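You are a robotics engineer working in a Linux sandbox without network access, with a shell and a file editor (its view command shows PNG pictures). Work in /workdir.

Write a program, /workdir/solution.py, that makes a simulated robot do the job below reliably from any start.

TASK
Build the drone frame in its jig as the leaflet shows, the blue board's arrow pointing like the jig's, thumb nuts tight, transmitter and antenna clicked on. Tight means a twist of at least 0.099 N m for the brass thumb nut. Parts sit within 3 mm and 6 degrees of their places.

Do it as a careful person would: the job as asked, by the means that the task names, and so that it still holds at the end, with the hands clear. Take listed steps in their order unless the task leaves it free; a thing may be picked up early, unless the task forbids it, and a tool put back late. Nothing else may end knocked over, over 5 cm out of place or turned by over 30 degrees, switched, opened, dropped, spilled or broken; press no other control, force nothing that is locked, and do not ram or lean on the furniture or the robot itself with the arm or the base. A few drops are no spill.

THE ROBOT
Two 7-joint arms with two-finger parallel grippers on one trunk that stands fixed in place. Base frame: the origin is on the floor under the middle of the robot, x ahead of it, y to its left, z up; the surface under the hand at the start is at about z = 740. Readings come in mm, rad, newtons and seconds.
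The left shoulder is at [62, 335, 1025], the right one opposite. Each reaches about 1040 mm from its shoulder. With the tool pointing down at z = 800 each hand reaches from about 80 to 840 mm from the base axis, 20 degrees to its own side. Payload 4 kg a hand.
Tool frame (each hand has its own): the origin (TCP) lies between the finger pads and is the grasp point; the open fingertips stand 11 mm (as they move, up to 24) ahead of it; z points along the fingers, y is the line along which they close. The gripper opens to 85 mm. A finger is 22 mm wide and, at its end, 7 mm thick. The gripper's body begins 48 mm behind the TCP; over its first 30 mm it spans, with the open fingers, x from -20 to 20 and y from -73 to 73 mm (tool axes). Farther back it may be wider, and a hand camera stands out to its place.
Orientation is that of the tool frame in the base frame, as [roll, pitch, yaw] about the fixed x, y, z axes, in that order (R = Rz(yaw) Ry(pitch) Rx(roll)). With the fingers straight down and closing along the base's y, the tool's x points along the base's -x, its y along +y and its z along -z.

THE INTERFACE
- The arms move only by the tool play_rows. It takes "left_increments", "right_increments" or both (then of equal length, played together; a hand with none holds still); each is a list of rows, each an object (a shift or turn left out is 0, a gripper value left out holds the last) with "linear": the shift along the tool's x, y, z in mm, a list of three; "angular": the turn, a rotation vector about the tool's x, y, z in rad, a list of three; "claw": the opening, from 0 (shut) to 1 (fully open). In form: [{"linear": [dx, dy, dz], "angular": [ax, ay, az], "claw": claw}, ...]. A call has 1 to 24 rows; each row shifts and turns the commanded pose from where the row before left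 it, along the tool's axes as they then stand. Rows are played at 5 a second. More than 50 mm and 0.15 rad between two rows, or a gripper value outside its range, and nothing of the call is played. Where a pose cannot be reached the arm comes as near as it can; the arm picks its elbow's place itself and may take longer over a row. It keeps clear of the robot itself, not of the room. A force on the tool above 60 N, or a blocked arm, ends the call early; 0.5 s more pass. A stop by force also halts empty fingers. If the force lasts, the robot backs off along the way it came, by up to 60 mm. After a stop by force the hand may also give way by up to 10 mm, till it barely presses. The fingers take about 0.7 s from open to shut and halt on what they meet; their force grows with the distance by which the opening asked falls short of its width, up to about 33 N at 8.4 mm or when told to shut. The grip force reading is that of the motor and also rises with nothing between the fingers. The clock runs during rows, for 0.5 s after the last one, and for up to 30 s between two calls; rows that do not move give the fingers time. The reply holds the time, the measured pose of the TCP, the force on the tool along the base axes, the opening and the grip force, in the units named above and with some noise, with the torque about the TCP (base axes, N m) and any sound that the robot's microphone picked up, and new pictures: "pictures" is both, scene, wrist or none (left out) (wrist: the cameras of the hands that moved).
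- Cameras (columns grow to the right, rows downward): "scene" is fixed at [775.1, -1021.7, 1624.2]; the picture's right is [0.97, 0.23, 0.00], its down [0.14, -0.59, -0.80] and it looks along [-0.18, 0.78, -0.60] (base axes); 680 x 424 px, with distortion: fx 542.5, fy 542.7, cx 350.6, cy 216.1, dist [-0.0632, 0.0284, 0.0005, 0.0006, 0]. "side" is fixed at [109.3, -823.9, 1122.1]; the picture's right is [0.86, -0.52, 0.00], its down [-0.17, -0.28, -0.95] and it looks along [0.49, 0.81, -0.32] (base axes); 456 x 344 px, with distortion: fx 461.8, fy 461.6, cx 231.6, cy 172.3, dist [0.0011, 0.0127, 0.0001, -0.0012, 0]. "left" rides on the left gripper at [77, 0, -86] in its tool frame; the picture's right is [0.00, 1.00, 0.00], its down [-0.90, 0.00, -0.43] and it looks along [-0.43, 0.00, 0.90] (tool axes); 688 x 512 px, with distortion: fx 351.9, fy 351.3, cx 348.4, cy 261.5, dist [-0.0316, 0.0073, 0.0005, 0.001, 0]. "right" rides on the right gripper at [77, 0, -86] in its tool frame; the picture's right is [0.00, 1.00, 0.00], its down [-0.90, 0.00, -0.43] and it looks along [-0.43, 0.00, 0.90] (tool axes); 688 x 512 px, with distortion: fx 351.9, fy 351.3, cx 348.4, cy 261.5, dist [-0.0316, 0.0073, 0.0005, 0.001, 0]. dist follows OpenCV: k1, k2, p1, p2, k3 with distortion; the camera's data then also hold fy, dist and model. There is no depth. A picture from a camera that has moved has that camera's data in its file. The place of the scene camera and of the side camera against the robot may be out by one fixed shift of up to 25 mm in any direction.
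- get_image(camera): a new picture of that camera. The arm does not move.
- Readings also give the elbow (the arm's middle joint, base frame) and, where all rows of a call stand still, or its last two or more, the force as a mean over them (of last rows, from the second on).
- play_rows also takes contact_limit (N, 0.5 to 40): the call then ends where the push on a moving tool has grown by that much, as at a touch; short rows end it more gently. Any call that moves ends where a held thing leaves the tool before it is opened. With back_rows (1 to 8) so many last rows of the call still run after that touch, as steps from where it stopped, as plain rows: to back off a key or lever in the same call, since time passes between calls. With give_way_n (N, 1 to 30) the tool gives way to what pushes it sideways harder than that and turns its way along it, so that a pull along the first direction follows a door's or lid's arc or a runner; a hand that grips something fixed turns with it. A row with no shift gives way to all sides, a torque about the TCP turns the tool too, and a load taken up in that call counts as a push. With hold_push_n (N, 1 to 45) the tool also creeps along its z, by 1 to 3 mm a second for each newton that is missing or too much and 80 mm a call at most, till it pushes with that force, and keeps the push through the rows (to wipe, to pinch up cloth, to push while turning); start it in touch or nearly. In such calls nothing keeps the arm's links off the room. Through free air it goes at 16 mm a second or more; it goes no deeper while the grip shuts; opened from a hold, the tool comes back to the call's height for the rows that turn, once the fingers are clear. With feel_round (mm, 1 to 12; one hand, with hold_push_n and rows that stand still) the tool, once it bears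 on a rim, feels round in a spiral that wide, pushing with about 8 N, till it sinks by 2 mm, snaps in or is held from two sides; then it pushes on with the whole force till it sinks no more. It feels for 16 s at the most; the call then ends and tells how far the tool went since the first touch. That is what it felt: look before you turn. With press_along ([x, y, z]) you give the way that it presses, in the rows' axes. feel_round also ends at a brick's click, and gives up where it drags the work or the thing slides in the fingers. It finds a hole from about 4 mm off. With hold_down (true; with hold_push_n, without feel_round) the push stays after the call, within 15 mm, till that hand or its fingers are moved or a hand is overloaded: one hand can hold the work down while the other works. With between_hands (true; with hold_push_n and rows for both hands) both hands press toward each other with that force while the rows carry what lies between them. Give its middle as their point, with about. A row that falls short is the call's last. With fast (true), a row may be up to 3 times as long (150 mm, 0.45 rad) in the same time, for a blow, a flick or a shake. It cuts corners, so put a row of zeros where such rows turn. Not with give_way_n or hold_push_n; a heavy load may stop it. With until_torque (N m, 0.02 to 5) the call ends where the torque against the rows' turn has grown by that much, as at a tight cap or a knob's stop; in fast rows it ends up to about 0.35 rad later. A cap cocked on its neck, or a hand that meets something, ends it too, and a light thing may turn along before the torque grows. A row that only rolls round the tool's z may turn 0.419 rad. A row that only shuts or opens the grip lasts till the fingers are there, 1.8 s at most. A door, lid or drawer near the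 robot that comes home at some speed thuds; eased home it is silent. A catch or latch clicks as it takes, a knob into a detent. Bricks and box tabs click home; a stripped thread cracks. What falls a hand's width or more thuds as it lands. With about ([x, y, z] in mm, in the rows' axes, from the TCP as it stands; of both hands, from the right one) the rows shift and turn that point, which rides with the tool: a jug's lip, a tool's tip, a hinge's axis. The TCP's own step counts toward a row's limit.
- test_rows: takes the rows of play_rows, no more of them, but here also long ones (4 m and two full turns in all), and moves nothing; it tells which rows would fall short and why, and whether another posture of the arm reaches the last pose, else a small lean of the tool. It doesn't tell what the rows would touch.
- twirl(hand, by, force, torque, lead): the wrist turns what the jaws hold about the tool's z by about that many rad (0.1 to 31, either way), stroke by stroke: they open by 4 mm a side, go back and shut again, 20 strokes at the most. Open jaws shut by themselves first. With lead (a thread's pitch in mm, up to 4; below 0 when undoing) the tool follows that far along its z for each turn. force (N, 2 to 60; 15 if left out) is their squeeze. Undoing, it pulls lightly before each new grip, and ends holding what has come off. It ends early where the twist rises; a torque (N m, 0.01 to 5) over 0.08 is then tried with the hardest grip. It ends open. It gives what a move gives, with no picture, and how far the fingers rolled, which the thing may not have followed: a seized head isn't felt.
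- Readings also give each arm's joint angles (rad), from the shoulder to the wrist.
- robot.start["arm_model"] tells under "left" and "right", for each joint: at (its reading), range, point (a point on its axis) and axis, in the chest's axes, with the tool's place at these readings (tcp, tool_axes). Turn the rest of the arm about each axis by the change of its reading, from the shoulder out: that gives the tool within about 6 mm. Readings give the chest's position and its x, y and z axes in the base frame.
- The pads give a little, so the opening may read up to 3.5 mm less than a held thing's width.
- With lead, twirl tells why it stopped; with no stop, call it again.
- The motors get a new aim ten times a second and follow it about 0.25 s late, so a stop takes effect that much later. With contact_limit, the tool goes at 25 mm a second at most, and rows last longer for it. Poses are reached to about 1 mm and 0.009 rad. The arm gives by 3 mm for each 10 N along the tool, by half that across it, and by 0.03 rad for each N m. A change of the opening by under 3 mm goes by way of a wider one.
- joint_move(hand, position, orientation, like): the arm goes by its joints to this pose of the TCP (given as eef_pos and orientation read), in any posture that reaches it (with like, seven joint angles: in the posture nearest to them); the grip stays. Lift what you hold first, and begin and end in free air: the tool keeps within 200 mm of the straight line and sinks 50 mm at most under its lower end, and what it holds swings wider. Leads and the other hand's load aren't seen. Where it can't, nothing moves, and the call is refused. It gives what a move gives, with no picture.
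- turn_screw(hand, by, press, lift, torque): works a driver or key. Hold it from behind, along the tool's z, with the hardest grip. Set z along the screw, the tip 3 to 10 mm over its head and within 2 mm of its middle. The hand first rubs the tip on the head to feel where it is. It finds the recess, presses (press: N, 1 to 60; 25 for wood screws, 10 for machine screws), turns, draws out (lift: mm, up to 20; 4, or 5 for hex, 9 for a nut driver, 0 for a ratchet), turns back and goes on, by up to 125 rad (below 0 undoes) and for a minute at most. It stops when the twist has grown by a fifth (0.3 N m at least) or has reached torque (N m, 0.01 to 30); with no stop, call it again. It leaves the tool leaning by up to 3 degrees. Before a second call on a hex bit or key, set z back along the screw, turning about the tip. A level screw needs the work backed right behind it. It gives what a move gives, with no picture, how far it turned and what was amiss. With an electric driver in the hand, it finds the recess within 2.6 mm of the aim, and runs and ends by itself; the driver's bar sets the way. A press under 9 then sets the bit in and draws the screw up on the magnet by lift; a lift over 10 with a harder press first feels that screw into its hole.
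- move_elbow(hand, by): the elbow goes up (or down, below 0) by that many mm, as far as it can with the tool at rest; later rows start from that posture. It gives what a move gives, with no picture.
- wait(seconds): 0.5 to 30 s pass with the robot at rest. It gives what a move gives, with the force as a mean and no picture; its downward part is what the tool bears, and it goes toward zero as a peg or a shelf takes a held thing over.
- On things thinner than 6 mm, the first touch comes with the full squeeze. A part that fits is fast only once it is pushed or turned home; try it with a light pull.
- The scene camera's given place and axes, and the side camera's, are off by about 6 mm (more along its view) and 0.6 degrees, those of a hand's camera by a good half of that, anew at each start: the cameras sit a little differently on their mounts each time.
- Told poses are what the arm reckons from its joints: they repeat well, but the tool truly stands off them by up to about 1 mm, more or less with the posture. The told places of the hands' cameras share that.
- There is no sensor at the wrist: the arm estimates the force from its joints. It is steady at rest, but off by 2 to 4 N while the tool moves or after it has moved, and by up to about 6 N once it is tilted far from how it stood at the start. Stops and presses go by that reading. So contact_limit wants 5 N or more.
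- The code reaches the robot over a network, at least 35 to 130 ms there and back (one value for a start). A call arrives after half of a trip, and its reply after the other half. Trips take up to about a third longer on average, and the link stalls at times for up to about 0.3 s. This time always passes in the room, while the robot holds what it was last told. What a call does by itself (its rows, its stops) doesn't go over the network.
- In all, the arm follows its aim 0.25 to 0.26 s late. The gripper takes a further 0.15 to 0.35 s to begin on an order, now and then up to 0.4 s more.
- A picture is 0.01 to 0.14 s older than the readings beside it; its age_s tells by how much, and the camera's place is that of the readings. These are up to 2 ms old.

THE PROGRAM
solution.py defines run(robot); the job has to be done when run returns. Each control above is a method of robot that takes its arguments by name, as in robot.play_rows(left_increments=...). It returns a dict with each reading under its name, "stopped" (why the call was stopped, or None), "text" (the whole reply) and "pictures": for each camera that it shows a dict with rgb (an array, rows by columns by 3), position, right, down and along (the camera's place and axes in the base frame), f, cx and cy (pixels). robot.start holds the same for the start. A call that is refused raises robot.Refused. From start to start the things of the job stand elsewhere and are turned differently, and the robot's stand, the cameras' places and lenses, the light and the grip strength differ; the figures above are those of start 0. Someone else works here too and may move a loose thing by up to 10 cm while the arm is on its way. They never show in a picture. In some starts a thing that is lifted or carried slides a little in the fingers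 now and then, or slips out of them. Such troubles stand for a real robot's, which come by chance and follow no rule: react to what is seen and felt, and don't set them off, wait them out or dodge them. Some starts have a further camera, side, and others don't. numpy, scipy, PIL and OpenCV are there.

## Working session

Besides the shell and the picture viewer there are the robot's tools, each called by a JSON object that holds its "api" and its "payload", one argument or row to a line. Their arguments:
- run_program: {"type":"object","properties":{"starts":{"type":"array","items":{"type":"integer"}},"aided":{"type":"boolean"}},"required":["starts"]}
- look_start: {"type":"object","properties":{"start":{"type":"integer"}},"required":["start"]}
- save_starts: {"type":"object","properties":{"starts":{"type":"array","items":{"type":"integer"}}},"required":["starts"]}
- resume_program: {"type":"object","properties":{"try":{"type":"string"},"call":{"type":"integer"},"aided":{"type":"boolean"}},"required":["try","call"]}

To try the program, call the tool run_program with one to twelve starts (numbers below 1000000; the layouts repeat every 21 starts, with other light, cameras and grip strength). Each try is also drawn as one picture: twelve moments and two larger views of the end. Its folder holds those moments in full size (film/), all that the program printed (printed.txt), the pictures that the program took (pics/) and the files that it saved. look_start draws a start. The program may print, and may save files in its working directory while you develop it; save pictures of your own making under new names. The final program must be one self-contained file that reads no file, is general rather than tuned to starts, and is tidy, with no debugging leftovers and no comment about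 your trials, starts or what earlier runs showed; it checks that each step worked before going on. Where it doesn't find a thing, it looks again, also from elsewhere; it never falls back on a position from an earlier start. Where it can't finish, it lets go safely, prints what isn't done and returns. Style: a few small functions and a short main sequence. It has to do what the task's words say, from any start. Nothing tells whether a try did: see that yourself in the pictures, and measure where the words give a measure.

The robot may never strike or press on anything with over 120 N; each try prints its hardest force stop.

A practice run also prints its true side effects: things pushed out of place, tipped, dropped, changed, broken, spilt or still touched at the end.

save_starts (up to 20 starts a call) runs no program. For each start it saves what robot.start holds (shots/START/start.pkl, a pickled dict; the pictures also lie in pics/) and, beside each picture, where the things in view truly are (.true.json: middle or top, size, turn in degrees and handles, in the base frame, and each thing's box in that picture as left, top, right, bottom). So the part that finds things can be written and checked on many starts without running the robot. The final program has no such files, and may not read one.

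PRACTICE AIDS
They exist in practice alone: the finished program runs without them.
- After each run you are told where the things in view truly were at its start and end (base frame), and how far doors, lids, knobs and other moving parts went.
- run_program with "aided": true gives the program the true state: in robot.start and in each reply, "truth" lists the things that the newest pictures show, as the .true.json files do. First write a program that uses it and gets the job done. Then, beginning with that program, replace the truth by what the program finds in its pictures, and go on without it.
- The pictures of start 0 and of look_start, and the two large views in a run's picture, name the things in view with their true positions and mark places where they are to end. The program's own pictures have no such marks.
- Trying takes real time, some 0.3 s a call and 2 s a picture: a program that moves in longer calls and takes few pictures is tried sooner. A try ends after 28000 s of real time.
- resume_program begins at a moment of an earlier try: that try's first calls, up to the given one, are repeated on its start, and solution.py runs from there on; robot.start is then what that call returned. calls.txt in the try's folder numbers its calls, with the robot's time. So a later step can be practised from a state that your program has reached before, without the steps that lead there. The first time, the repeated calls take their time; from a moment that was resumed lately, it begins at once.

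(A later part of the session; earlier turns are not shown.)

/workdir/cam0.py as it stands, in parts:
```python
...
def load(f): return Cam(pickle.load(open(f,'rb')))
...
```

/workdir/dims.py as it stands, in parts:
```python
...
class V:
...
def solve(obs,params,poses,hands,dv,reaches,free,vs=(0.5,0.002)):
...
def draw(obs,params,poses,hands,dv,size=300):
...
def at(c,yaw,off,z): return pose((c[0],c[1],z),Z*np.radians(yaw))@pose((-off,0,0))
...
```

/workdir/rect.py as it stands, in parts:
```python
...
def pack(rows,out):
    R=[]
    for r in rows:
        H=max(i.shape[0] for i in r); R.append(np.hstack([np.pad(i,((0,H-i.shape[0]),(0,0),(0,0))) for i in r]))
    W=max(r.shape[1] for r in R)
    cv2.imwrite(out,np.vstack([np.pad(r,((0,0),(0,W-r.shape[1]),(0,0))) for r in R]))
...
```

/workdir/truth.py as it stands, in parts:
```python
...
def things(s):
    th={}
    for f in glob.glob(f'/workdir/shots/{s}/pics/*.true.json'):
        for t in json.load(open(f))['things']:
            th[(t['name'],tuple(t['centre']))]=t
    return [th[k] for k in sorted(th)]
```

```bash
cd /workdir; cat dims.py; echo -------; cat dims3.py; echo ------; cat lib0.py; echo -----; cat cam0.py; echo ----; cat truth.py; ls runs
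```

```text
exec(open('src/a_geometry.py').read())
import pickle,sys,json,os
from scipy.optimize import least_squares
def M_bottom(hx=80,hy=29,r=6,t=3,sx=42,sy=21,sr=2,sz=49.3,px=32.3,py=9.5,pr=1.5,pz=7):
    return Shape([block('d',0,0,hx,hy,0,t,r)]+fourfold(rod('s',sx,sy,sr,t,sz))+fourfold(rod('s',px,py,pr,t,pz)))
def M_middle(hx=79,hy=28,r=6,t=2.5,sx=42,sy=21,sr=2.3,bx=15.25,by=15.25,br=1.8,bz=21.5,px=-67,py=10,pr=1.5,pz=8):
    return Shape([block('d',0,0,hx,hy,0,t,r)]+fourfold(rod('hole',sx,sy,sr,0,t))+fourfold(rod('s',bx,by,br,t,bz))+mirrored(rod('s',px,py,pr,t,pz)))
def M_top(hx=52,hy=28,r=6,t=2.5,sx=42,sy=21,sr=2.3,gx=26,gy=18,gz=4):
    return Shape([block('d',0,0,hx,hy,0,t,r),block('g',0,0,gx,gy,t,gz,0.5)]+fourfold(rod('hole',sx,sy,sr,0,t)))
def M_red(h=20,r=4,t=6.5,s=15.25,sr=2.1,k=21,k0=2.4,k1=4.2):
    return Shape([block('d',0,0,h,h,0,t,r),block('d',0,0,k,k,k0,k1,r)]+fourfold(rod('hole',s,s,sr,0,t)))
def M_blue(h=19,b0=3,b1=4.8,s=15.25,gr=4,gz=8,sr=2.1,cx=9,cy=16.3,cw=3,cz=7.8,ux=-15.5,uz=7.8,uhx=3.6,uhy=4.3,tail=-6,neck=6,tip=16,shaft=2.7,head=7.5):
    return Shape([block('d',0,0,h,h,b0,b1,3),block('d',ux,0,uhx,uhy,b1,uz)]+fourfold(rod('w',s,s,gr,0,gz))+fourfold(rod('hole',s,s,sr,0,gz))+mirrored(block('w',0,cy,cx,cw,0.2,cz)),[arrow('w',0,b1+.1,tail,neck,tip,shaft,head)])
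def M_camera(ry=21,ro=8.3,ri=6,rz=20,cx=15,cy=13.5,chx=9,chy=3,cz=20,bx=13.5,bh=9.5,bhy=10,bz=19.5):
    return Shape(mirrored(rod('o',0,ry,ro,0,rz))+mirrored(rod('hole',0,ry,ri,0,rz))+mirrored(block('o',cx,cy,chx,chy,0,cz))+[block('d',bx,0,bh,bhy,0.5,bz),block(None,27.5,0,5,6.5,3.5,16.5)])
def M_vtx(hx=13,hy=14,r=2,t=12,sy=10,sr=1.7,cx=-5,cr=2.5,cz=19):
    return Shape([block('d',0,0,hx,hy,0,t,r),rod('b',cx,0,cr,t,cz)]+mirrored(rod('hole',0,sy,sr,0,t)))
def M_nut(r=7.9,t=10.5,sr=2.2,z0=1):
    return Shape([rod('b',0,0,r,z0,t),rod('hole',0,0,sr,z0,t)],step=1.2)
def M_spacer(r=5.5,t=30,sr=2.3):
    return Shape([rod('b',0,0,r,0,t),rod('hole',0,0,sr,0,t)],step=1.2)
def M_ant(r=6.5,t=15,sr=1.7,hr=8.5,h0=47,h1=64):
    return Shape([rod('b',0,0,r,0,t),rod('b',0,0,sr,t,h0),rod('b',0,0,hr,h0,h1)],step=1.5)
def M_arm(x0=-20,hy=6.25,t=5,sr=2.2,px=-15,pr=1.8,mx=88,dr=15,mr=13.9,m0=8,m1=22,shr=2.5,shz=34,w0=19.5,wy=2.8,wz=7,b1=27.5,b2=57.5,bh=4,by=6.5,bz=7.5):
    return Shape([block('l',(x0+mx)/2,0,(mx-x0)/2,hy,0,t,2),rod('hole',0,0,sr,0,t),rod('hole',px,0,pr,0,t),rod('l',mx,0,dr,0,t),rod('o',mx,0,mr,m0,m1),rod('s',mx,0,shr,m1,shz),
      block('d',(w0+76)/2,0,(76-w0)/2,wy,t,wz),block('d',b1,0,bh,by,0,bz),block('d',b2,0,bh,by,0,bz)])
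def M_jig(hx=126,hy=116,r=12,t=9,px=98.6,py=88.4,pr=10.5,pz=30,by=18,bz=27,ix=80.5,ox=86,iy=29.5,oy=35,ex=67,wz=34,ay=-88,tail=-30,neck=3,tip=30,shaft=7,head=20,neck2=108,tip2=122,shaft2=3.5,head2=10):
    two=((1,1),(-1,1))
    return Shape([block('l',0,0,hx,hy,0,t,r),block('g',0,0,ex+1,by,t,bz)]+mirrored(block('g',(ex+ox)/2,0,(ox-ex)/2-.2,oy-1,t,bz),two)+mirrored(block('g',(ix+ox)/2,0,(ox-ix)/2,oy,t,wz),two)
      +fourfold(block('g',(ex+ox-1)/2,(iy+oy)/2,(ox-1-ex)/2,(oy-iy)/2,t,wz))+fourfold(rod('g',px,py,pr,t,pz)),[arrow('o',ay,t,tail,neck,tip,shaft,head),arrow('o',0,t,92,neck2,tip2,shaft2,head2)],step=3)
import inspect
def defaults(f): return {k:float(v.default) for k,v in inspect.signature(f).parameters.items()}
class V:
    def __init__(s,f):
        p=pickle.load(open(f,'rb')); s.f=f
        s.K=np.array([[p['f'],0,p['cx']],[0,p['fy'],p['cy']],[0,0,1]])
        m=cv2.initUndistortRectifyMap(s.K,np.array(p['dist']),None,s.K,(688,512),cv2.CV_32FC1)
        s.rgb=cv2.remap(p['rgb'],*m,cv2.INTER_CUBIC)
        s.lab=cv2.GaussianBlur(cv2.cvtColor(s.rgb.astype(np.float32)/255,cv2.COLOR_RGB2Lab),(0,0),0.6)
        s.T=np.eye(4); s.T[:3,:3]=Rotation.from_matrix(np.array([p['right'],p['down'],p['along']]).T).as_matrix(); s.T[:3,3]=p['position']
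    def proj(s,P): return P[:,:2]/P[:,2:]*(s.K[0,0],s.K[1,1])+s.K[:2,2]
def measure(v,shape,C,reach):
    eye=inverse(C)[:3,3]; e=shape.edges(eye)
    ok=(e[:,9]>0)&~hidden(shape.solids,e[:,:3]+0.15*e[:,6:9],eye)
    uv=v.proj(apply(C,e[:,:3])); t=unit(v.proj(apply(C,e[:,:3]+0.1*e[:,3:6]))-uv); n=t[:,::-1]*(1,-1)
    ok&=(uv[:,0]>10)&(uv[:,0]<678)&(uv[:,1]>10)&((uv[:,1]<305)|((abs(uv[:,0]-348)<105)&(uv[:,1]<480)))
    i=np.nonzero(ok)[0]; s=np.arange(-reach-1.5,reach+1.6,0.5)
    g=(uv[i,None]+s[:,None]*n[i,None]).astype(np.float32)
    prof=sum(cv2.remap(v.lab,(g+k*t[i,None]).astype(np.float32),None,cv2.INTER_CUBIC) for k in(-1,0,1))/3
    mag=norm(prof[:,2:]-prof[:,:-2]); a,b,c=mag[:,:-2],mag[:,1:-1],mag[:,2:]; ss=s[2:-2]
    sc=((b>=a)&(b>c))*np.sqrt(b)*np.exp(-.5*(ss/(reach*.6))**2); j=sc.argmax(1); k=np.arange(len(i))
    off=ss[j]+0.25*(a[k,j]-c[k,j])/(a[k,j]-2*b[k,j]+c[k,j]-1e-6)
    lower=(e[i,2]<0.3)&(e[i,8]!=0)
    w=e[i,9]*(sc[k,j]>0)*np.clip(b[k,j]/4-.2,0,1)*np.where(lower,0.3,1)
    return i,uv[i]+np.clip(off,-reach,reach)[:,None]*n[i],n[i],w
def solve(obs,params,poses,hands,dv,reaches,free,vs=(0.5,0.002)):
    # obs: (view, objkey, model, handkey)
    for reach,usefree in reaches:
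        keys=[(m,k) for m in free for k in free[m]] if usefree else []
        shapes={m:globals()['M_'+m](**params[m]) for m in {o[2] for o in obs}}
        alt={(m,k):globals()['M_'+m](**{**params[m],k:params[m][k]+1e-5}) for m,k in keys}
        idx={};n=len(keys)
        for v,o,m,h in obs:
            for q in (('o',o),('h',h),('v',v.f)):
                if q not in idx: idx[q]=n;n+=6
        H=np.zeros((n,n));g=np.zeros(n);stat={}
        for v,o,m,h in obs:
            def CT(do=np.zeros(6),dc=np.zeros(6)):
                d=hands[h]+dv.setdefault(v.f,np.zeros(6))+dc
                return inverse(v.T@pose(d[:3],d[3:]))@nudged(poses[o],do)
            C=CT(); eye=inverse(C)[:3,3]
            i,uv,nn,w=measure(v,shapes[m],C,reach)
            P=shapes[m].edges(eye)[i,:3]
            res=lambda C,P:((v.proj(apply(C,P))-uv)*nn).sum(1)
            r=res(C,P); J=np.zeros((len(r),n))
            for k in range(6):
                d=np.zeros(6);d[k]=1e-6
                J[:,idx['o',o]+k]=(res(CT(do=d),P)-r)/1e-6
                J[:,idx['h',h]+k]=J[:,idx['v',v.f]+k]=(res(CT(dc=d),P)-r)/1e-6
            for a,key in enumerate(keys):
                if key[0]==m:
                    e=alt[key].edges(eye)
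                    if len(e)==len(shapes[m].edges(eye)): J[:,a]=(res(C,e[i,:3])-r)/1e-5
            w=w/(1+(r/(reach*0.25))**2)/0.5**2
            H+=J.T@(J*w[:,None]);g+=J.T@(w*r); stat.setdefault(o,[]).append(np.median(abs(r[w>0])))
        for (t,q),a in idx.items():
            sg={'o':(30,.3),'h':(5,.01),'v':vs}[t]; p=np.repeat(sg,3)**-2.
            H[range(a,a+6),range(a,a+6)]+=p
            if t!='o': g[a:a+6]+=p*(hands if t=='h' else dv)[q]
        H[range(len(keys)),range(len(keys))]+=2
        x=-np.linalg.solve(H,g)
        for a,(m,k) in enumerate(keys): params[m][k]+=x[a]
        for (t,q),a in idx.items():
            if t=='o': poses[q]=nudged(poses[q],x[a:a+6])
            else: (hands if t=='h' else dv)[q]=(hands if t=='h' else dv)[q]+x[a:a+6]
    return stat
def draw(obs,params,poses,hands,dv,size=300):
    ims=[]
    for v,o,m,h in obs:
        sh=globals()['M_'+m](**params[m]); d=hands[h]+dv.get(v.f,0); C=inverse(v.T@pose(d[:3],d[3:]))@poses[o]; eye=inverse(C)[:3,3]
        e=sh.edges(eye); e=e[(e[:,9]>0)&~hidden(sh.solids,e[:,:3]+0.15*e[:,6:9],eye)]
        uv=v.proj(apply(C,e[:,:3])); c=(uv.min(0)+uv.max(0))/2; s=size/(np.ptp(uv,axis=0).max()+16)
        A=np.array([[s,0,size/2-s*c[0]],[0,s,size/2-s*c[1]]]); im=cv2.warpAffine(v.rgb,A,(size,size),flags=cv2.INTER_CUBIC)
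        im=(255*(im/255.)**0.7).astype(np.uint8)[...,::-1].copy()
        for p in uv: cv2.circle(im,tuple(np.int32((p*s+A[:,2])*16)),10,(0,255,0),-1,cv2.LINE_AA,4)
        ims.append(im)
    return ims
def at(c,yaw,off,z): return pose((c[0],c[1],z),Z*np.radians(yaw))@pose((-off,0,0))
A='runs/007_start2/';B='runs/007_start6/'
def setup():
    poses=dict(camera=at((371,389),101,12.5,740),bottom=at((452,236),2,0,745)@turn((0,-.052,0)),oarm=at((463,103),90,41.5,740),nut=at((445,-27),0,0,740),blue=at((722,474),-157,0,740),vtx=at((648,216),-35,0,749),
      ant=at((655,-375),0,0,740),sarm=at((611,-120),-94,41.5,740),spacer=at((525,-270),0,0,740),middle=at((546,167),102,0,752),top=at((672,145),-90,0,752),red=at((548,313),-91,0,750),jig2=at((641,101),-90,0,740))
    obs=[]
    for o,d,h in [(o,A,'L2') for o in('camera','bottom','oarm','nut','blue','vtx')]+[(o,A,'R2') for o in('ant','sarm','spacer')]+[(o,B,'L6') for o in('middle','top','red')]:
        for i in range(5):
            if os.path.exists(f'{d}{o}{i}.pkl'): obs.append((V(f'{d}{o}{i}.pkl'),o,o[1:] if o.endswith('arm') else o,h))
    obs+=[(V(f'runs/005_start2/jig{i}.pkl'),'jig2','jig','R2') for i in (0,3,4,5,6)]
    return obs,poses
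if __name__=='__main__':
    obs,poses=setup()
    params={m:defaults(globals()['M_'+m]) for m in {o[2] for o in obs}}
    hands={h:np.zeros(6) for h in('L2','R2','L6')};dv={}
    big=[o for o in obs if o[1] in('bottom','oarm','camera','middle','top','jig2','spacer','nut')]
    solve(big,params,poses,hands,dv,[(20,0)]*5+[(12,0)]*4+[(6,0)]*4,{},vs=(0.02,0.0001))
    st=solve(obs,params,poses,hands,dv,[(8,0)]*4+[(5,0)]*4,{},vs=(0.05,0.0002))
    print({k:np.round(v,2).tolist() for k,v in st.items()}); print({k:np.round(v,4).tolist() for k,v in hands.items()})
    pickle.dump((params,poses,hands,dv),open('dims0.pkl','wb'))
    ims=draw([o for o in obs if o[0].f[-5] in '24' or o[0].f.endswith('jig5.pkl')],params,poses,hands,dv,270)
    from rect import pack
    pack([ims[i:i+7] for i in range(0,len(ims),7)],'view/a.png')
-------
import dims
from dims import *
def M_jig(hx=125.1,hy=112.7,r=12,t=9,px=99,py=88.8,pr=10.9,pz=26.5,by=17.9,bz=23.1,ix=80.5,ox=86.6,iy=29.5,oy=34.2,ex=67.3,wz=28,lz=29.7,ay=-85.3,tail=-30,neck=3,tip=30,shaft=7.2,head=20.4,neck2=107.9,tip2=121.5,shaft2=3.6,head2=10.3):
    two=((1,1),(-1,1))
    return Shape([block('l',0,0,hx,hy,0,t,r),block('g',0,0,ex+1,by,t,bz)]+mirrored(block('g',(ex+ox-1)/2,0,(ox-1-ex)/2,oy-1,t,bz),two)
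      +mirrored(block('g',(ix+ox-.2)/2,0,(ox-.2-ix)/2,oy-.2,t,wz),two)+mirrored(block('g',ox-.15,0,.15,oy,t,lz),two)
      +fourfold(block('g',(ex+ox-1)/2,(iy+oy-.2)/2,(ox-1-ex)/2,(oy-.2-iy)/2,t,wz))+fourfold(block('g',(ex+ox-.2)/2,oy-.15,(ox-.2-ex)/2,.15,t,lz))+fourfold(rod('g',px,py,pr,t,pz)),[arrow('o',ay,t,tail,neck,tip,shaft,head),arrow('o',0,t,92,neck2,tip2,shaft2,head2)],step=3)
dims.M_jig=M_jig
obs,_=setup()
params,poses,hands,dv=pickle.load(open('dims1.pkl','rb'))
params['jig']=defaults(M_jig); poses['jig2'][2,3]+=6
for m in('middle','top','red'): params[m]=defaults(getattr(dims,'M_'+m))
params['middle'].update(t=2,px=-66);params['top'].update(t=2,gz=3)
hands['L6'][2]=8
from cam0 import load
c=load(B+'jig4.pkl'); a=c.at([(599-777/2.4,329-500/2.4)],749)[0]; print(a)
j6=[(V(f'{B}jig{i}.pkl'),'jig6','jig','L6') for i in range(5)]
best=None
for dx in(-8,0,8):
  for dy in (-8,0,8):
    P={'jig6':at((a[0]+65+dx,a[1]+3+dy),-90,0,740)}
    st=solve(j6[1:3],params,P,dict(hands),{},[(20,0)]*2+[(10,0)]*3,{},vs=(0.02,0.0001))
    sc=np.mean(st['jig6'])
    if best is None or sc<best[0]: best=(sc,P['jig6'])
poses['jig6']=best[1]; obs=[o for o in obs if o[2] in('jig','middle','top','red')]+j6; dv={}
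solve(obs,params,poses,hands,dv,[(8,0)]*3,{},vs=(0.05,0.0002))
fixed=dict(middle=['sx','sy','t'],top=['sx','sy','t'],red=['s','t'],jig=['t'])
free={m:[k for k in params[m] if k not in fixed.get(m,[])] for m in fixed}
st=solve(obs,params,poses,hands,dv,[(4,1)]*5+[(2.5,1)]*8,free,vs=(0.1,0.0003))
print({k:np.round(v,2).tolist() for k,v in st.items()}); print({k:np.round(v,4).tolist() for k,v in hands.items()})
for m in fixed: print(m,{k:round(float(v),2) for k,v in params[m].items()})
for o in ('middle','top','red','jig2','jig6'): print(o,np.round(poses[o][:3,3],1),np.round(np.degrees(tilt(poses[o])),2), np.degrees(np.arctan2(poses[o][1,0],poses[o][0,0])))
pickle.dump((params,poses,hands,dv),open('dims2.pkl','wb'))
# fingers overlay
from rect import pack
ims=[]
for f,h,g in (('runs/005_start2/claw1.0.pkl','R2',85),('runs/005_start2/claw0.25.pkl','R2',21.25),(B+'jig2.pkl','L6',85)):
    v=V(f); p,R=pickle.load(open(f,'rb'))['pose']; T=np.eye(4);T[:3,:3]=R;T[:3,3]=p
    C=inverse(v.T@pose(hands[h][:3],hands[h][3:]))@T; print(np.round(inverse(C)[:3,3],2),np.round((inverse(T)@v.T)[:3],4).tolist())
    im=cv2.resize((255*(v.rgb/255.)**.5).astype(np.uint8)[...,::-1],None,fx=2.5,fy=2.5,interpolation=cv2.INTER_CUBIC)
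    t=11.1+np.sqrt(57.5**2-(g/2-5.7)**2)-44
    for (hx,y0,y1,z0,z1),col in (((11,0,7.3,-37.5,0),(0,255,0)),((7.5,7,13,-38,-6.5),(0,255,255)),((14,1,20,-44,-37),(255,0,255)),((14,1,32,-56,-44),(0,0,255))):
      for sg in(1,-1):
        P=np.array([(x,sg*(g/2+y),t+z) for x in(-hx,hx) for y in(y0,y1) for z in(z0,z1)]); uv=(v.proj(apply(C,P))+.5)*2.5-.5
        for i in range(8):
            for k in(1,2,4):
                if i&k==0: cv2.line(im,tuple(np.int32(uv[i]*16)),tuple(np.int32(uv[i|k]*16)),col,1,cv2.LINE_AA,4)
    ims.append([im[720:]])
pack(ims,'view/a.png')
------
import numpy as np, cv2, pickle
from scipy.spatial.transform import Rotation as Rot

def down(yaw=0.0, pitch=0.0):
    return Rot.from_euler('z', yaw).as_matrix() @ Rot.from_euler('y', -pitch).as_matrix() @ np.diag([-1., 1, -1])

class Bot:
    def __init__(s, robot):
        s.r = robot; s.last = robot.start; s.n = 0
    def pose(s, h):
        return np.array(s.last[h + '_eef_pos']), Rot.from_euler('xyz', s.last[h + '_orientation']).as_matrix()
    def rows(s, h, p1, R1, step=45, turn=0.14):
        p0, R0 = s.pose(h)
        rv = Rot.from_matrix(R0.T @ R1).as_rotvec()
        n = int(max(1, np.ceil(np.linalg.norm(p1 - p0) / step), np.ceil(np.linalg.norm(rv) / turn)))
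        out = []
        for i in range(n):
            R = R0 @ Rot.from_rotvec(rv * i / n).as_matrix()
            out.append(dict(linear=(R.T @ (p1 - p0) / n).tolist(), angular=(rv / n).tolist()))
        return out
    def play(s, h, rows, **k):
        for i in range(0, len(rows), 24):
            s.last = s.r.play_rows(**{h + '_increments': rows[i:i + 24]}, **k)
            if s.last['stopped']:
                print('STOP', s.last['stopped']); break
        return s.last
    def go(s, h, p, R=None, step=45, **k):
        if R is None: R = s.pose(h)[1]
        s.play(h, s.rows(h, np.array(p, float), R, step), **k)
        print(h, 'go', np.round(p, 1), '->', s.last[h + '_eef_pos'], np.round(Rot.from_matrix(s.pose(h)[1] @ R.T).as_rotvec(), 4), s.last[h + '_wrist_force'], s.last[h+'_joint angles'], s.last['time'])
    def claw(s, h, c):
        s.play(h, [dict(claw=c), {}])
    def pic(s, h, name):
        r = s.r.get_image(camera=h)
        p = r['pictures'][h]
        d = dict(p); d['pose'] = s.pose(h) if h in ('left', 'right') else None; d['truth'] = r.get('truth')
        pickle.dump(d, open(name + '.pkl', 'wb'))
        return r

CAMP=np.array([77.,0,-86]); CAMA=np.array([-0.43,0,0.903])
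def view(b,h,target,yaw,pitch,dist,name,aim=0.15):
    R=down(yaw,pitch)
    a=Rot.from_euler('y',aim).as_matrix()@CAMA
    p=np.array(target,float)-R@(CAMP+a*dist)
    b.go(h,p,R)
    b.play(h,[{},{},{}])
    return b.pic(h,name)

def jview(b,h,target,yaw,pitch,dist,name,aim=0.2):
    R=down(yaw,pitch)
    a=Rot.from_euler('y',aim).as_matrix()@CAMA
    p=np.array(target,float)-R@(CAMP+a*dist)
    if p[2]<830: p=p-R@a*(830-p[2])/-(R@a)[2]
    try:
        p0,R0=b.pose(h)
        if p0[2]<880: b.play(h,b.rows(h,np.r_[p0[:2],890],R0))
        b.last=b.r.joint_move(hand=h,position=[p[0],p[1],max(p[2],890)],orientation=Rot.from_matrix(R).as_euler('xyz').tolist())
    except b.r.Refused as e:
        print(name,'refused',e); return
    b.play(h,b.rows(h,p,R)+[{},{},{}])
    print(name,b.last['time'],b.last[h+'_joint angles'])
    return b.pic(h,name)
-----
import numpy as np, cv2, pickle
class Cam:
    def __init__(s,p):
        s.p=p; s.rgb=p['rgb']; s.c=np.array(p['position'],float)
        R=np.array([p['right'],p['down'],p['along']],float).T
        u,_,v=np.linalg.svd(R); s.R=u@v
        s.K=np.array([[p['f'],0,p['cx']],[0,p['fy'],p['cy']],[0,0,1]]); s.d=np.array(p['dist'],float)
    def proj(s,X):
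        X=(np.atleast_2d(X)-s.c)@s.R
        return cv2.projectPoints(X.astype(float),np.zeros(3),np.zeros(3),s.K,s.d)[0][:,0]
    def ray(s,uv):
        n=cv2.undistortPoints(np.array(uv,float).reshape(-1,1,2),s.K,s.d)[:,0]
        return np.c_[n,np.ones(len(n))]@s.R.T
    def at(s,uv,z):
        r=s.ray(uv); return s.c+r*((z-s.c[2])/r[:,2:3])
def load(f): return Cam(pickle.load(open(f,'rb')))
def tri(obs):
    A=np.zeros((3,3));b=np.zeros(3)
    for c,uv in obs:
        r=c.ray(uv)[0];r/=np.linalg.norm(r);M=np.eye(3)-np.outer(r,r);A+=M;b+=M@c.c
    return np.linalg.solve(A,b)
----
import json,glob
def things(s):
    th={}
    for f in glob.glob(f'/workdir/shots/{s}/pics/*.true.json'):
        for t in json.load(open(f))['things']:
            th[(t['name'],tuple(t['centre']))]=t
    return [th[k] for k in sorted(th)]
002_start1
003_start2
005_start2
006_start2
007_start2
007_start6
008_start6
```

```bash
cd /workdir; export OMP_NUM_THREADS=1 OPENBLAS_NUM_THREADS=1; python -c "
from truth import things
import collections
d=collections.defaultdict(set)
for s in list(range(20))+[21,22,23,24,25,42]:
    for t in things(s):
        d[t['name']].add(tuple(t.get('size',())))
for k,v in d.items(): print(k,sorted(v))
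print(things(6))
"; cat rect.py; cat mont.py; cat crop.py
```

```text
blue flight controller [(39.0, 39.0, 8.0)]
bottom plate [(160.0, 58.0, 50.0)]
brass thumb nut [(16.0, 16.0, 11.0)]
middle plate [(158.0, 56.0, 22.0)]
orange camera [(42.0, 59.0, 20.0)]
orange motor arm [(123.0, 30.0, 35.0)]
purple spacer [(11.0, 11.0, 30.0)]
red speed controller [(42.0, 42.0, 7.0)]
silver motor arm [(123.0, 30.0, 35.0)]
top plate [(104.0, 56.0, 4.0)]
[{'name': 'blue flight controller', 'centre': [740.0, 338.0, 744.0], 'size': [39.0, 39.0, 8.0], 'yaw': -78.0, 'tilt': 0, 'foot_top_z': [740.0, 748.0], 'box': [470, 349, 489, 379]}, {'name': 'bottom plate', 'centre': [426.0, 128.0, 771.0], 'size': [160.0, 58.0, 50.0], 'yaw': -95.0, 'tilt': 14, 'foot_top_z': [740.0, 802.0], 'box': [205, 19, 400, 126]}, {'name': 'brass thumb nut', 'centre': [513.0, -398.0, 753.0], 'size': [16.0, 16.0, 11.0], 'yaw': 76.0, 'tilt': 0, 'foot_top_z': [748.0, 759.0]}, {'name': 'brass thumb nut', 'centre': [724.0, -519.0, 745.0], 'size': [16.0, 16.0, 11.0], 'yaw': -37.0, 'tilt': 0, 'foot_top_z': [740.0, 751.0]}, {'name': 'middle plate', 'centre': [546.0, 167.0, 763.0], 'size': [158.0, 56.0, 22.0], 'yaw': 102.0, 'tilt': 0, 'foot_top_z': [752.0, 775.0], 'box': [261, 168, 433, 255]}, {'name': 'orange camera', 'centre': [959.0, 233.0, 750.0], 'size': [42.0, 59.0, 20.0], 'yaw': -35.0, 'tilt': 0, 'foot_top_z': [740.0, 760.0], 'box': [378, 460, 415, 492]}, {'name': 'orange motor arm', 'centre': [400.0, -153.0, 757.0], 'size': [123.0, 30.0, 35.0], 'yaw': 26.0, 'tilt': 0, 'foot_top_z': [740.0, 775.0], 'box': [-9, 63, 29, 116]}, {'name': 'orange motor arm', 'centre': [688.0, -262.0, 757.0], 'size': [123.0, 30.0, 35.0], 'yaw': -111.0, 'tilt': 0, 'foot_top_z': [740.0, 775.0], 'box': [-10, 321, 43, 346]}, {'name': 'purple spacer',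 'centre': [491.0, -145.0, 755.0], 'size': [11.0, 11.0, 30.0], 'yaw': -150.0, 'tilt': 0, 'foot_top_z': [740.0, 770.0], 'box': [-10, 148, 24, 166]}, {'name': 'purple spacer', 'centre': [515.0, -294.0, 755.0], 'size': [11.0, 11.0, 30.0], 'yaw': -101.0, 'tilt': 0, 'foot_top_z': [740.0, 770.0]}, {'name': 'purple spacer', 'centre': [631.0, -171.0, 764.0], 'size': [11.0, 11.0, 30.0], 'yaw': -14.0, 'tilt': 0, 'foot_top_z': [749.0, 779.0], 'box': [11, 283, 44, 307]}, {'name': 'purple spacer', 'centre': [795.0, -367.0, 755.0], 'size': [11.0, 11.0, 30.0], 'yaw': 16.0, 'tilt': 0, 'foot_top_z': [740.0, 770.0]}, {'name': 'red speed controller', 'centre': [548.0, 313.0, 754.0], 'size': [42.0, 42.0, 7.0], 'yaw': -91.0, 'tilt': 0, 'foot_top_z': [750.0, 757.0], 'box': [474, 194, 527, 239]}, {'name': 'silver motor arm', 'centre': [430.0, -64.0, 757.0], 'size': [123.0, 30.0, 35.0], 'yaw': -9.0, 'tilt': 0, 'foot_top_z': [740.0, 775.0], 'box': [56, -4, 109, 157]}, {'name': 'silver motor arm', 'centre': [765.0, -252.0, 757.0], 'size': [123.0, 30.0, 35.0], 'yaw': 93.0, 'tilt': 0, 'foot_top_z': [740.0, 775.0], 'box': [-10, 364, 69, 395]}, {'name': 'top plate', 'centre': [672.0, 145.0, 754.0], 'size': [104.0, 56.0, 4.0], 'yaw': -90.0, 'tilt': 0, 'foot_top_z': [752.0, 756.0], 'box': [279, 300, 375, 343]}]
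from cam0 import *
def rect(f,c,yaw,z,hx,hy,sc,grid=10):
    cam=load(f)
    xs=np.arange(-hx*sc,hx*sc)/sc; ys=-np.arange(-hy*sc,hy*sc)/sc
    X,Y=np.meshgrid(xs,ys); a=np.radians(yaw)
    P=np.c_[c[0]+X.ravel()*np.cos(a)-Y.ravel()*np.sin(a),c[1]+X.ravel()*np.sin(a)+Y.ravel()*np.cos(a),np.full(X.size,z)]
    uv=cam.proj(P).reshape(*X.shape,2).astype(np.float32)
    im=cv2.remap(cam.rgb,uv,None,cv2.INTER_CUBIC); im=(255*(im/255.)**0.7).astype(np.uint8)[...,::-1].copy()
    o=im.copy()
    for x in range(-(hx//grid)*grid,hx,grid):
        cv2.line(o,(int((x+hx)*sc),0),(int((x+hx)*sc),9999),(0,255,255),1); cv2.putText(im,str(x),(int((x+hx)*sc)+1,10),0,0.35,(0,0,0))
    for y in range(-(hy//grid)*grid,hy,grid):
        cv2.line(o,(0,int((hy-y)*sc)),(9999,int((hy-y)*sc)),(0,255,255),1); cv2.putText(im,str(y),(1,int((hy-y)*sc)),0,0.35,(0,0,0))
    return cv2.addWeighted(im,.75,o,.25,0)
def pack(rows,out):
    R=[]
    for r in rows:
        H=max(i.shape[0] for i in r); R.append(np.hstack([np.pad(i,((0,H-i.shape[0]),(0,0),(0,0))) for i in r]))
    W=max(r.shape[1] for r in R)
    cv2.imwrite(out,np.vstack([np.pad(r,((0,0),(0,W-r.shape[1]),(0,0))) for r in R]))
if __name__=='__main__':
    A='runs/007_start2/';B='runs/007_start6/'
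    pack([[rect(A+'camera0.pkl',(371,389),101,760,25,32,8,5),rect(A+'blue2.pkl',(722,474),-157,747,25,25,10,5),rect(A+'vtx0.pkl',(648,214),45,757,25,25,10,5),rect(B+'red0.pkl',(548,313),-91,757,25,25,8,5)],
      [rect(A+'oarm0.pkl',(463,103),90,745,70,20,7),rect(A+'oarm0.pkl',(463,150),90,763,20,20,7),rect(B+'top2.pkl',(672,145),-90,754.5,60,32,4.5)],
      [rect(A+'bottom0.pkl',(452,236),2,748,90,35,5),rect(B+'middle0.pkl',(546,167),102,754,90,35,5)],
      [rect('runs/005_start2/claw0.0.pkl',(628,100),-90,749,130,125,3.4),rect('runs/005_start2/jig1.pkl',(628,100),-90,768,100,50,4.6)]],'view/a.png')
import sys,pickle,cv2,numpy as np
# mont.py out cols scale rot files...
out,cols,sc,rot=sys.argv[1],int(sys.argv[2]),float(sys.argv[3]),int(sys.argv[4])
ims=[]
for f in sys.argv[5:]:
    im=pickle.load(open(f,'rb'))['rgb'][...,::-1] if f.endswith('pkl') else cv2.imread(f)
    if rot: im=im[::-1,::-1]
    im=cv2.resize(np.ascontiguousarray(im),None,fx=sc,fy=sc,interpolation=cv2.INTER_CUBIC if sc>1 else cv2.INTER_AREA)
    cv2.putText(im,f.split('/')[-1][:-4],(5,15),0,0.5,(0,255,255),1)
    ims.append(im)
H=max(i.shape[0] for i in ims);W=max(i.shape[1] for i in ims)
ims=[np.pad(i,((0,H-i.shape[0]),(0,W-i.shape[1]),(0,0))) for i in ims]
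while len(ims)%cols: ims.append(ims[0]*0)
cv2.imwrite(out,np.vstack([np.hstack(ims[i:i+cols]) for i in range(0,len(ims),cols)]))
import sys,glob
from cam0 import *
# crop.py out dir name:halfwidth ...
rows=[]
for a in sys.argv[3:]:
    n,hw=a.split(':');hw=int(hw)
    ims=[]
    for i in range(5):
        try: c=load(f'{sys.argv[2]}/{n}{i}.pkl')
        except: ims.append(np.zeros((380,380,3),np.uint8)); continue
        cx,cy=int(c.K[0,2]),int(c.K[1,2]-71)
        im=cv2.getRectSubPix(c.rgb,(2*hw,2*hw),(cx,cy))
        im=(255*(im/255.)**0.7).astype(np.uint8)
        ims.append(cv2.resize(im,(380,380),interpolation=cv2.INTER_CUBIC)[::-1,::-1,::-1])
    rows.append(np.hstack(ims))
cv2.imwrite(sys.argv[1],np.vstack(rows))
```

```bash
cd /workdir; export OMP_NUM_THREADS=1 OPENBLAS_NUM_THREADS=1; cat > dims4.py <<'E'
import dims
from dims import *
src=open('dims3.py').read()
exec(src[src.index('def M_jig'):src.index('dims.M_jig=')])
dims.M_jig=M_jig
params,poses,hands,dv=pickle.load(open('dims2.pkl','rb'))
j6=[(V(f'{B}jig{i}.pkl'),'jig6','jig','L6') for i in range(5)]
ims=draw(j6,params,poses,hands,dv,620)
from rect import pack
pack([ims[:3],ims[3:]],'view/a.png')
print(poses['jig6'])
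E
python dims4.py
```

```text
[[ 3.29746939e-04  9.99197135e-01 -4.00621604e-02  6.38689186e+02]
 [-9.99997172e-01  4.23842081e-04  2.34025787e-03 -4.99583878e+01]
 [ 2.35535899e-03  4.00612754e-02  9.99194449e-01  7.44875075e+02]
 [ 0.00000000e+00  0.00000000e+00  0.00000000e+00  1.00000000e+00]]
```

View /workdir/view/a.png

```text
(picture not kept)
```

```bash
cd /workdir; export OMP_NUM_THREADS=1 OPENBLAS_NUM_THREADS=1; cat > dims4.py <<'E'
import dims
from dims import *
src=open('dims3.py').read()
exec(src[src.index('def M_jig'):src.index('dims.M_jig=')])
dims.M_jig=M_jig
params,poses,hands,dv=pickle.load(open('dims2.pkl','rb'))
j6=[(V(f'{B}jig{i}.pkl'),'jig6','jig','L6') for i in range(5)]
print(hands)
P={'jig6':at((640,-50),-90,0,740)};dv={}
st=solve(j6,params,P,hands,dv,[(25,0)]*4+[(14,0)]*4+[(8,0)]*3+[(4,0)]*3,{},vs=(0.05,0.0002))
print(st,hands['L6'],P)
ims=draw(j6[:1],params,P,hands,dv,800)
from rect import pack
pack([ims],'view/a.png')
E
python dims4.py
```

```text
{'L2': array([ 8.86021017e-01,  3.09579378e+00, -4.10355010e+00, -1.15192754e-03,
       -4.70986078e-03, -4.40576569e-03]), 'R2': array([-2.52489245e+00,  3.14511727e-01,  2.02748512e+00,  1.98770345e-03,
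        3.89967060e-03,  1.46513591e-03]), 'L6': array([-2.31728885e+00, -1.59385411e+00,  8.06429376e+00, -2.96556159e-03,
        2.29377679e-03, -1.72950287e-03])}
{'jig6': [np.float64(0.250577775457556), np.float64(0.222542499468408), np.float64(0.2992142406788284), np.float64(0.29568822370536507), np.float64(0.366742230762953)]} [-2.40296045e+00 -1.39859091e+00  7.14229070e+00 -4.17934181e-03
  2.52455011e-03 -5.42567377e-04] {'jig6': array([[-3.81937082e-04,  9.99999031e-01,  1.33899422e-03,
         6.38250839e+02],
       [-9.99999782e-01, -3.82658787e-04,  5.38775603e-04,
        -4.98544968e+01],
       [ 5.39287459e-04, -1.33878815e-03,  9.99998958e-01,
         7.41419059e+02],
       [ 0.00000000e+00,  0.00000000e+00,  0.00000000e+00,
         1.00000000e+00]])}
```

View /workdir/view/a.png

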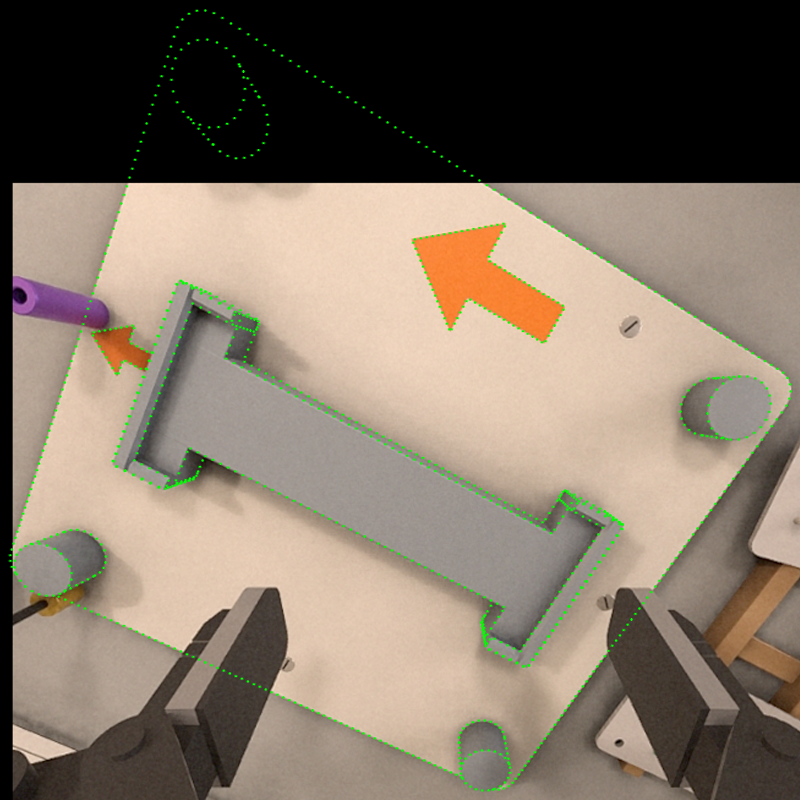

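```bash
cd /workdir; ls shots/0/pics; python - <<'E'
import pickle,cv2,numpy as np
from rect import pack
ims=[]
for s in (0,3,7,8,13,19):
    d=pickle.load(open(f'shots/{s}/start.pkl','rb'))
    im=d['pictures']['scene']['rgb'][...,::-1]
    ims.append(cv2.resize(im,(640,400)))
    print(s,d['left_eef_pos'],d['right_eef_pos'],d['left_orientation'],d['right_orientation'],d['chest position'],{k:(v['rgb'].shape,round(v['f'])) for k,v in d['pictures'].items()})
pack([ims[:3],ims[3:]],'view/a.png')
print(d.keys()); print(d['arm_model']['left'])
E
```

```text
000_left.json
000_left.png
000_left.true.json
000_right.json
000_right.png
000_right.true.json
000_scene.json
000_scene.png
000_scene.true.json
000_side.json
000_side.png
000_side.true.json
0 [510.5, 363.9, 1034.9] [449.9, -93.9, 1057.2] [-3.142, 0.0, -3.142] [-3.141, 0.002, -3.14] [-0.0, -0.1, 1024.6] {'scene': ((424, 680, 3), 542), 'right': ((512, 688, 3), 352), 'left': ((512, 688, 3), 352), 'side': ((344, 456, 3), 462)}
3 [536.7, 324.3, 992.5] [442.9, -122.1, 1056.9] [3.142, 0.002, 3.142] [-3.142, -0.002, -3.14] [0.0, 0.0, 1024.9] {'scene': ((424, 680, 3), 476), 'right': ((512, 688, 3), 352), 'left': ((512, 688, 3), 352), 'side': ((344, 456, 3), 455)}
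7 [475.8, 263.0, 999.1] [503.6, -204.7, 1003.5] [3.141, 0.0, 3.142] [3.142, 0.002, 3.141] [0.1, 0.0, 1024.9] {'scene': ((424, 680, 3), 428), 'right': ((512, 688, 3), 352), 'left': ((512, 688, 3), 352), 'side': ((344, 456, 3), 446)}
8 [534.9, 327.0, 996.5] [441.9, -130.1, 1043.4] [3.142, 0.0, -3.142] [-3.14, 0.002, 3.14] [-0.1, -0.0, 1024.7] {'scene': ((424, 680, 3), 495), 'right': ((512, 688, 3), 352), 'left': ((512, 688, 3), 352), 'side': ((344, 456, 3), 463)}
13 [429.2, 165.2, 1076.0] [512.0, -182.8, 1029.8] [3.142, 0.001, 3.141] [-3.142, 0.001, 3.141] [-0.1, -0.1, 1024.7] {'scene': ((424, 680, 3), 542), 'right': ((512, 688, 3), 352), 'left': ((512, 688, 3), 352), 'side': ((344, 456, 3), 463)}
19 [443.4, 119.8, 1047.3] [545.9, -377.2, 1010.9] [3.142, -0.002, -3.14] [-3.136, 0.0, -3.14] [0.1, 0.0, 1025.0] {'scene': ((424, 680, 3), 415), 'right': ((512, 688, 3), 352), 'left': ((512, 688, 3), 352), 'side': ((344, 456, 3), 463)}
dict_keys(['stopped', 'text', 'time', 'left_eef_pos', 'left_orientation', 'left_wrist_force', 'left_wrist_torque', 'left_finger_gap', 'left_grip_force', 'left_joint angles', 'left_elbow', 'right_eef_pos', 'right_orientation', 'right_wrist_force', 'right_wrist_torque', 'right_finger_gap', 'right_grip_force', 'right_joint angles', 'right_elbow', 'chest position', 'chest axes', 'pictures', 'arm_model'])
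{'at': [0.12828, 0.36617, -0.53791, 1.45787, 0.18797, 1.37026, 2.46632], 'range': [[-3.05433, 3.05433], [-2.19911, 2.19911], [-3.05433, 3.05433], [0.03491, 2.53073], [-3.05433, 3.05433], [-2.04204, 2.04204], [-3.05433, 3.05433]], 'point': [[60.0, 330.0, -128.4], [60.7, 335.3, 0.0], [136.2, 332.0, 196.4], [207.2, 317.3, 394.0], [363.0, 184.7, 353.5], [443.9, 119.7, 332.2], [443.6, 119.7, 164.8]], 'axis': [[0.0, 0.0, -1.0], [0.128, 0.9918, 0.0], [0.3552, -0.0458, 0.9337], [0.5844, 0.7905, -0.1835], [0.765, -0.6121, -0.2003], [0.6246, 0.7809, -0.0005], [-0.0011, 0.0003, -1.0]], 'slides': [False, False, False, False, False, False, False], 'tcp': [443.4, 119.7, 22.7], 'tool_axes': [[-1.0, -0.0007, 0.0011], [-0.0007, 1.0, 0.0003], [-0.0011, 0.0003, -1.0]]}
```

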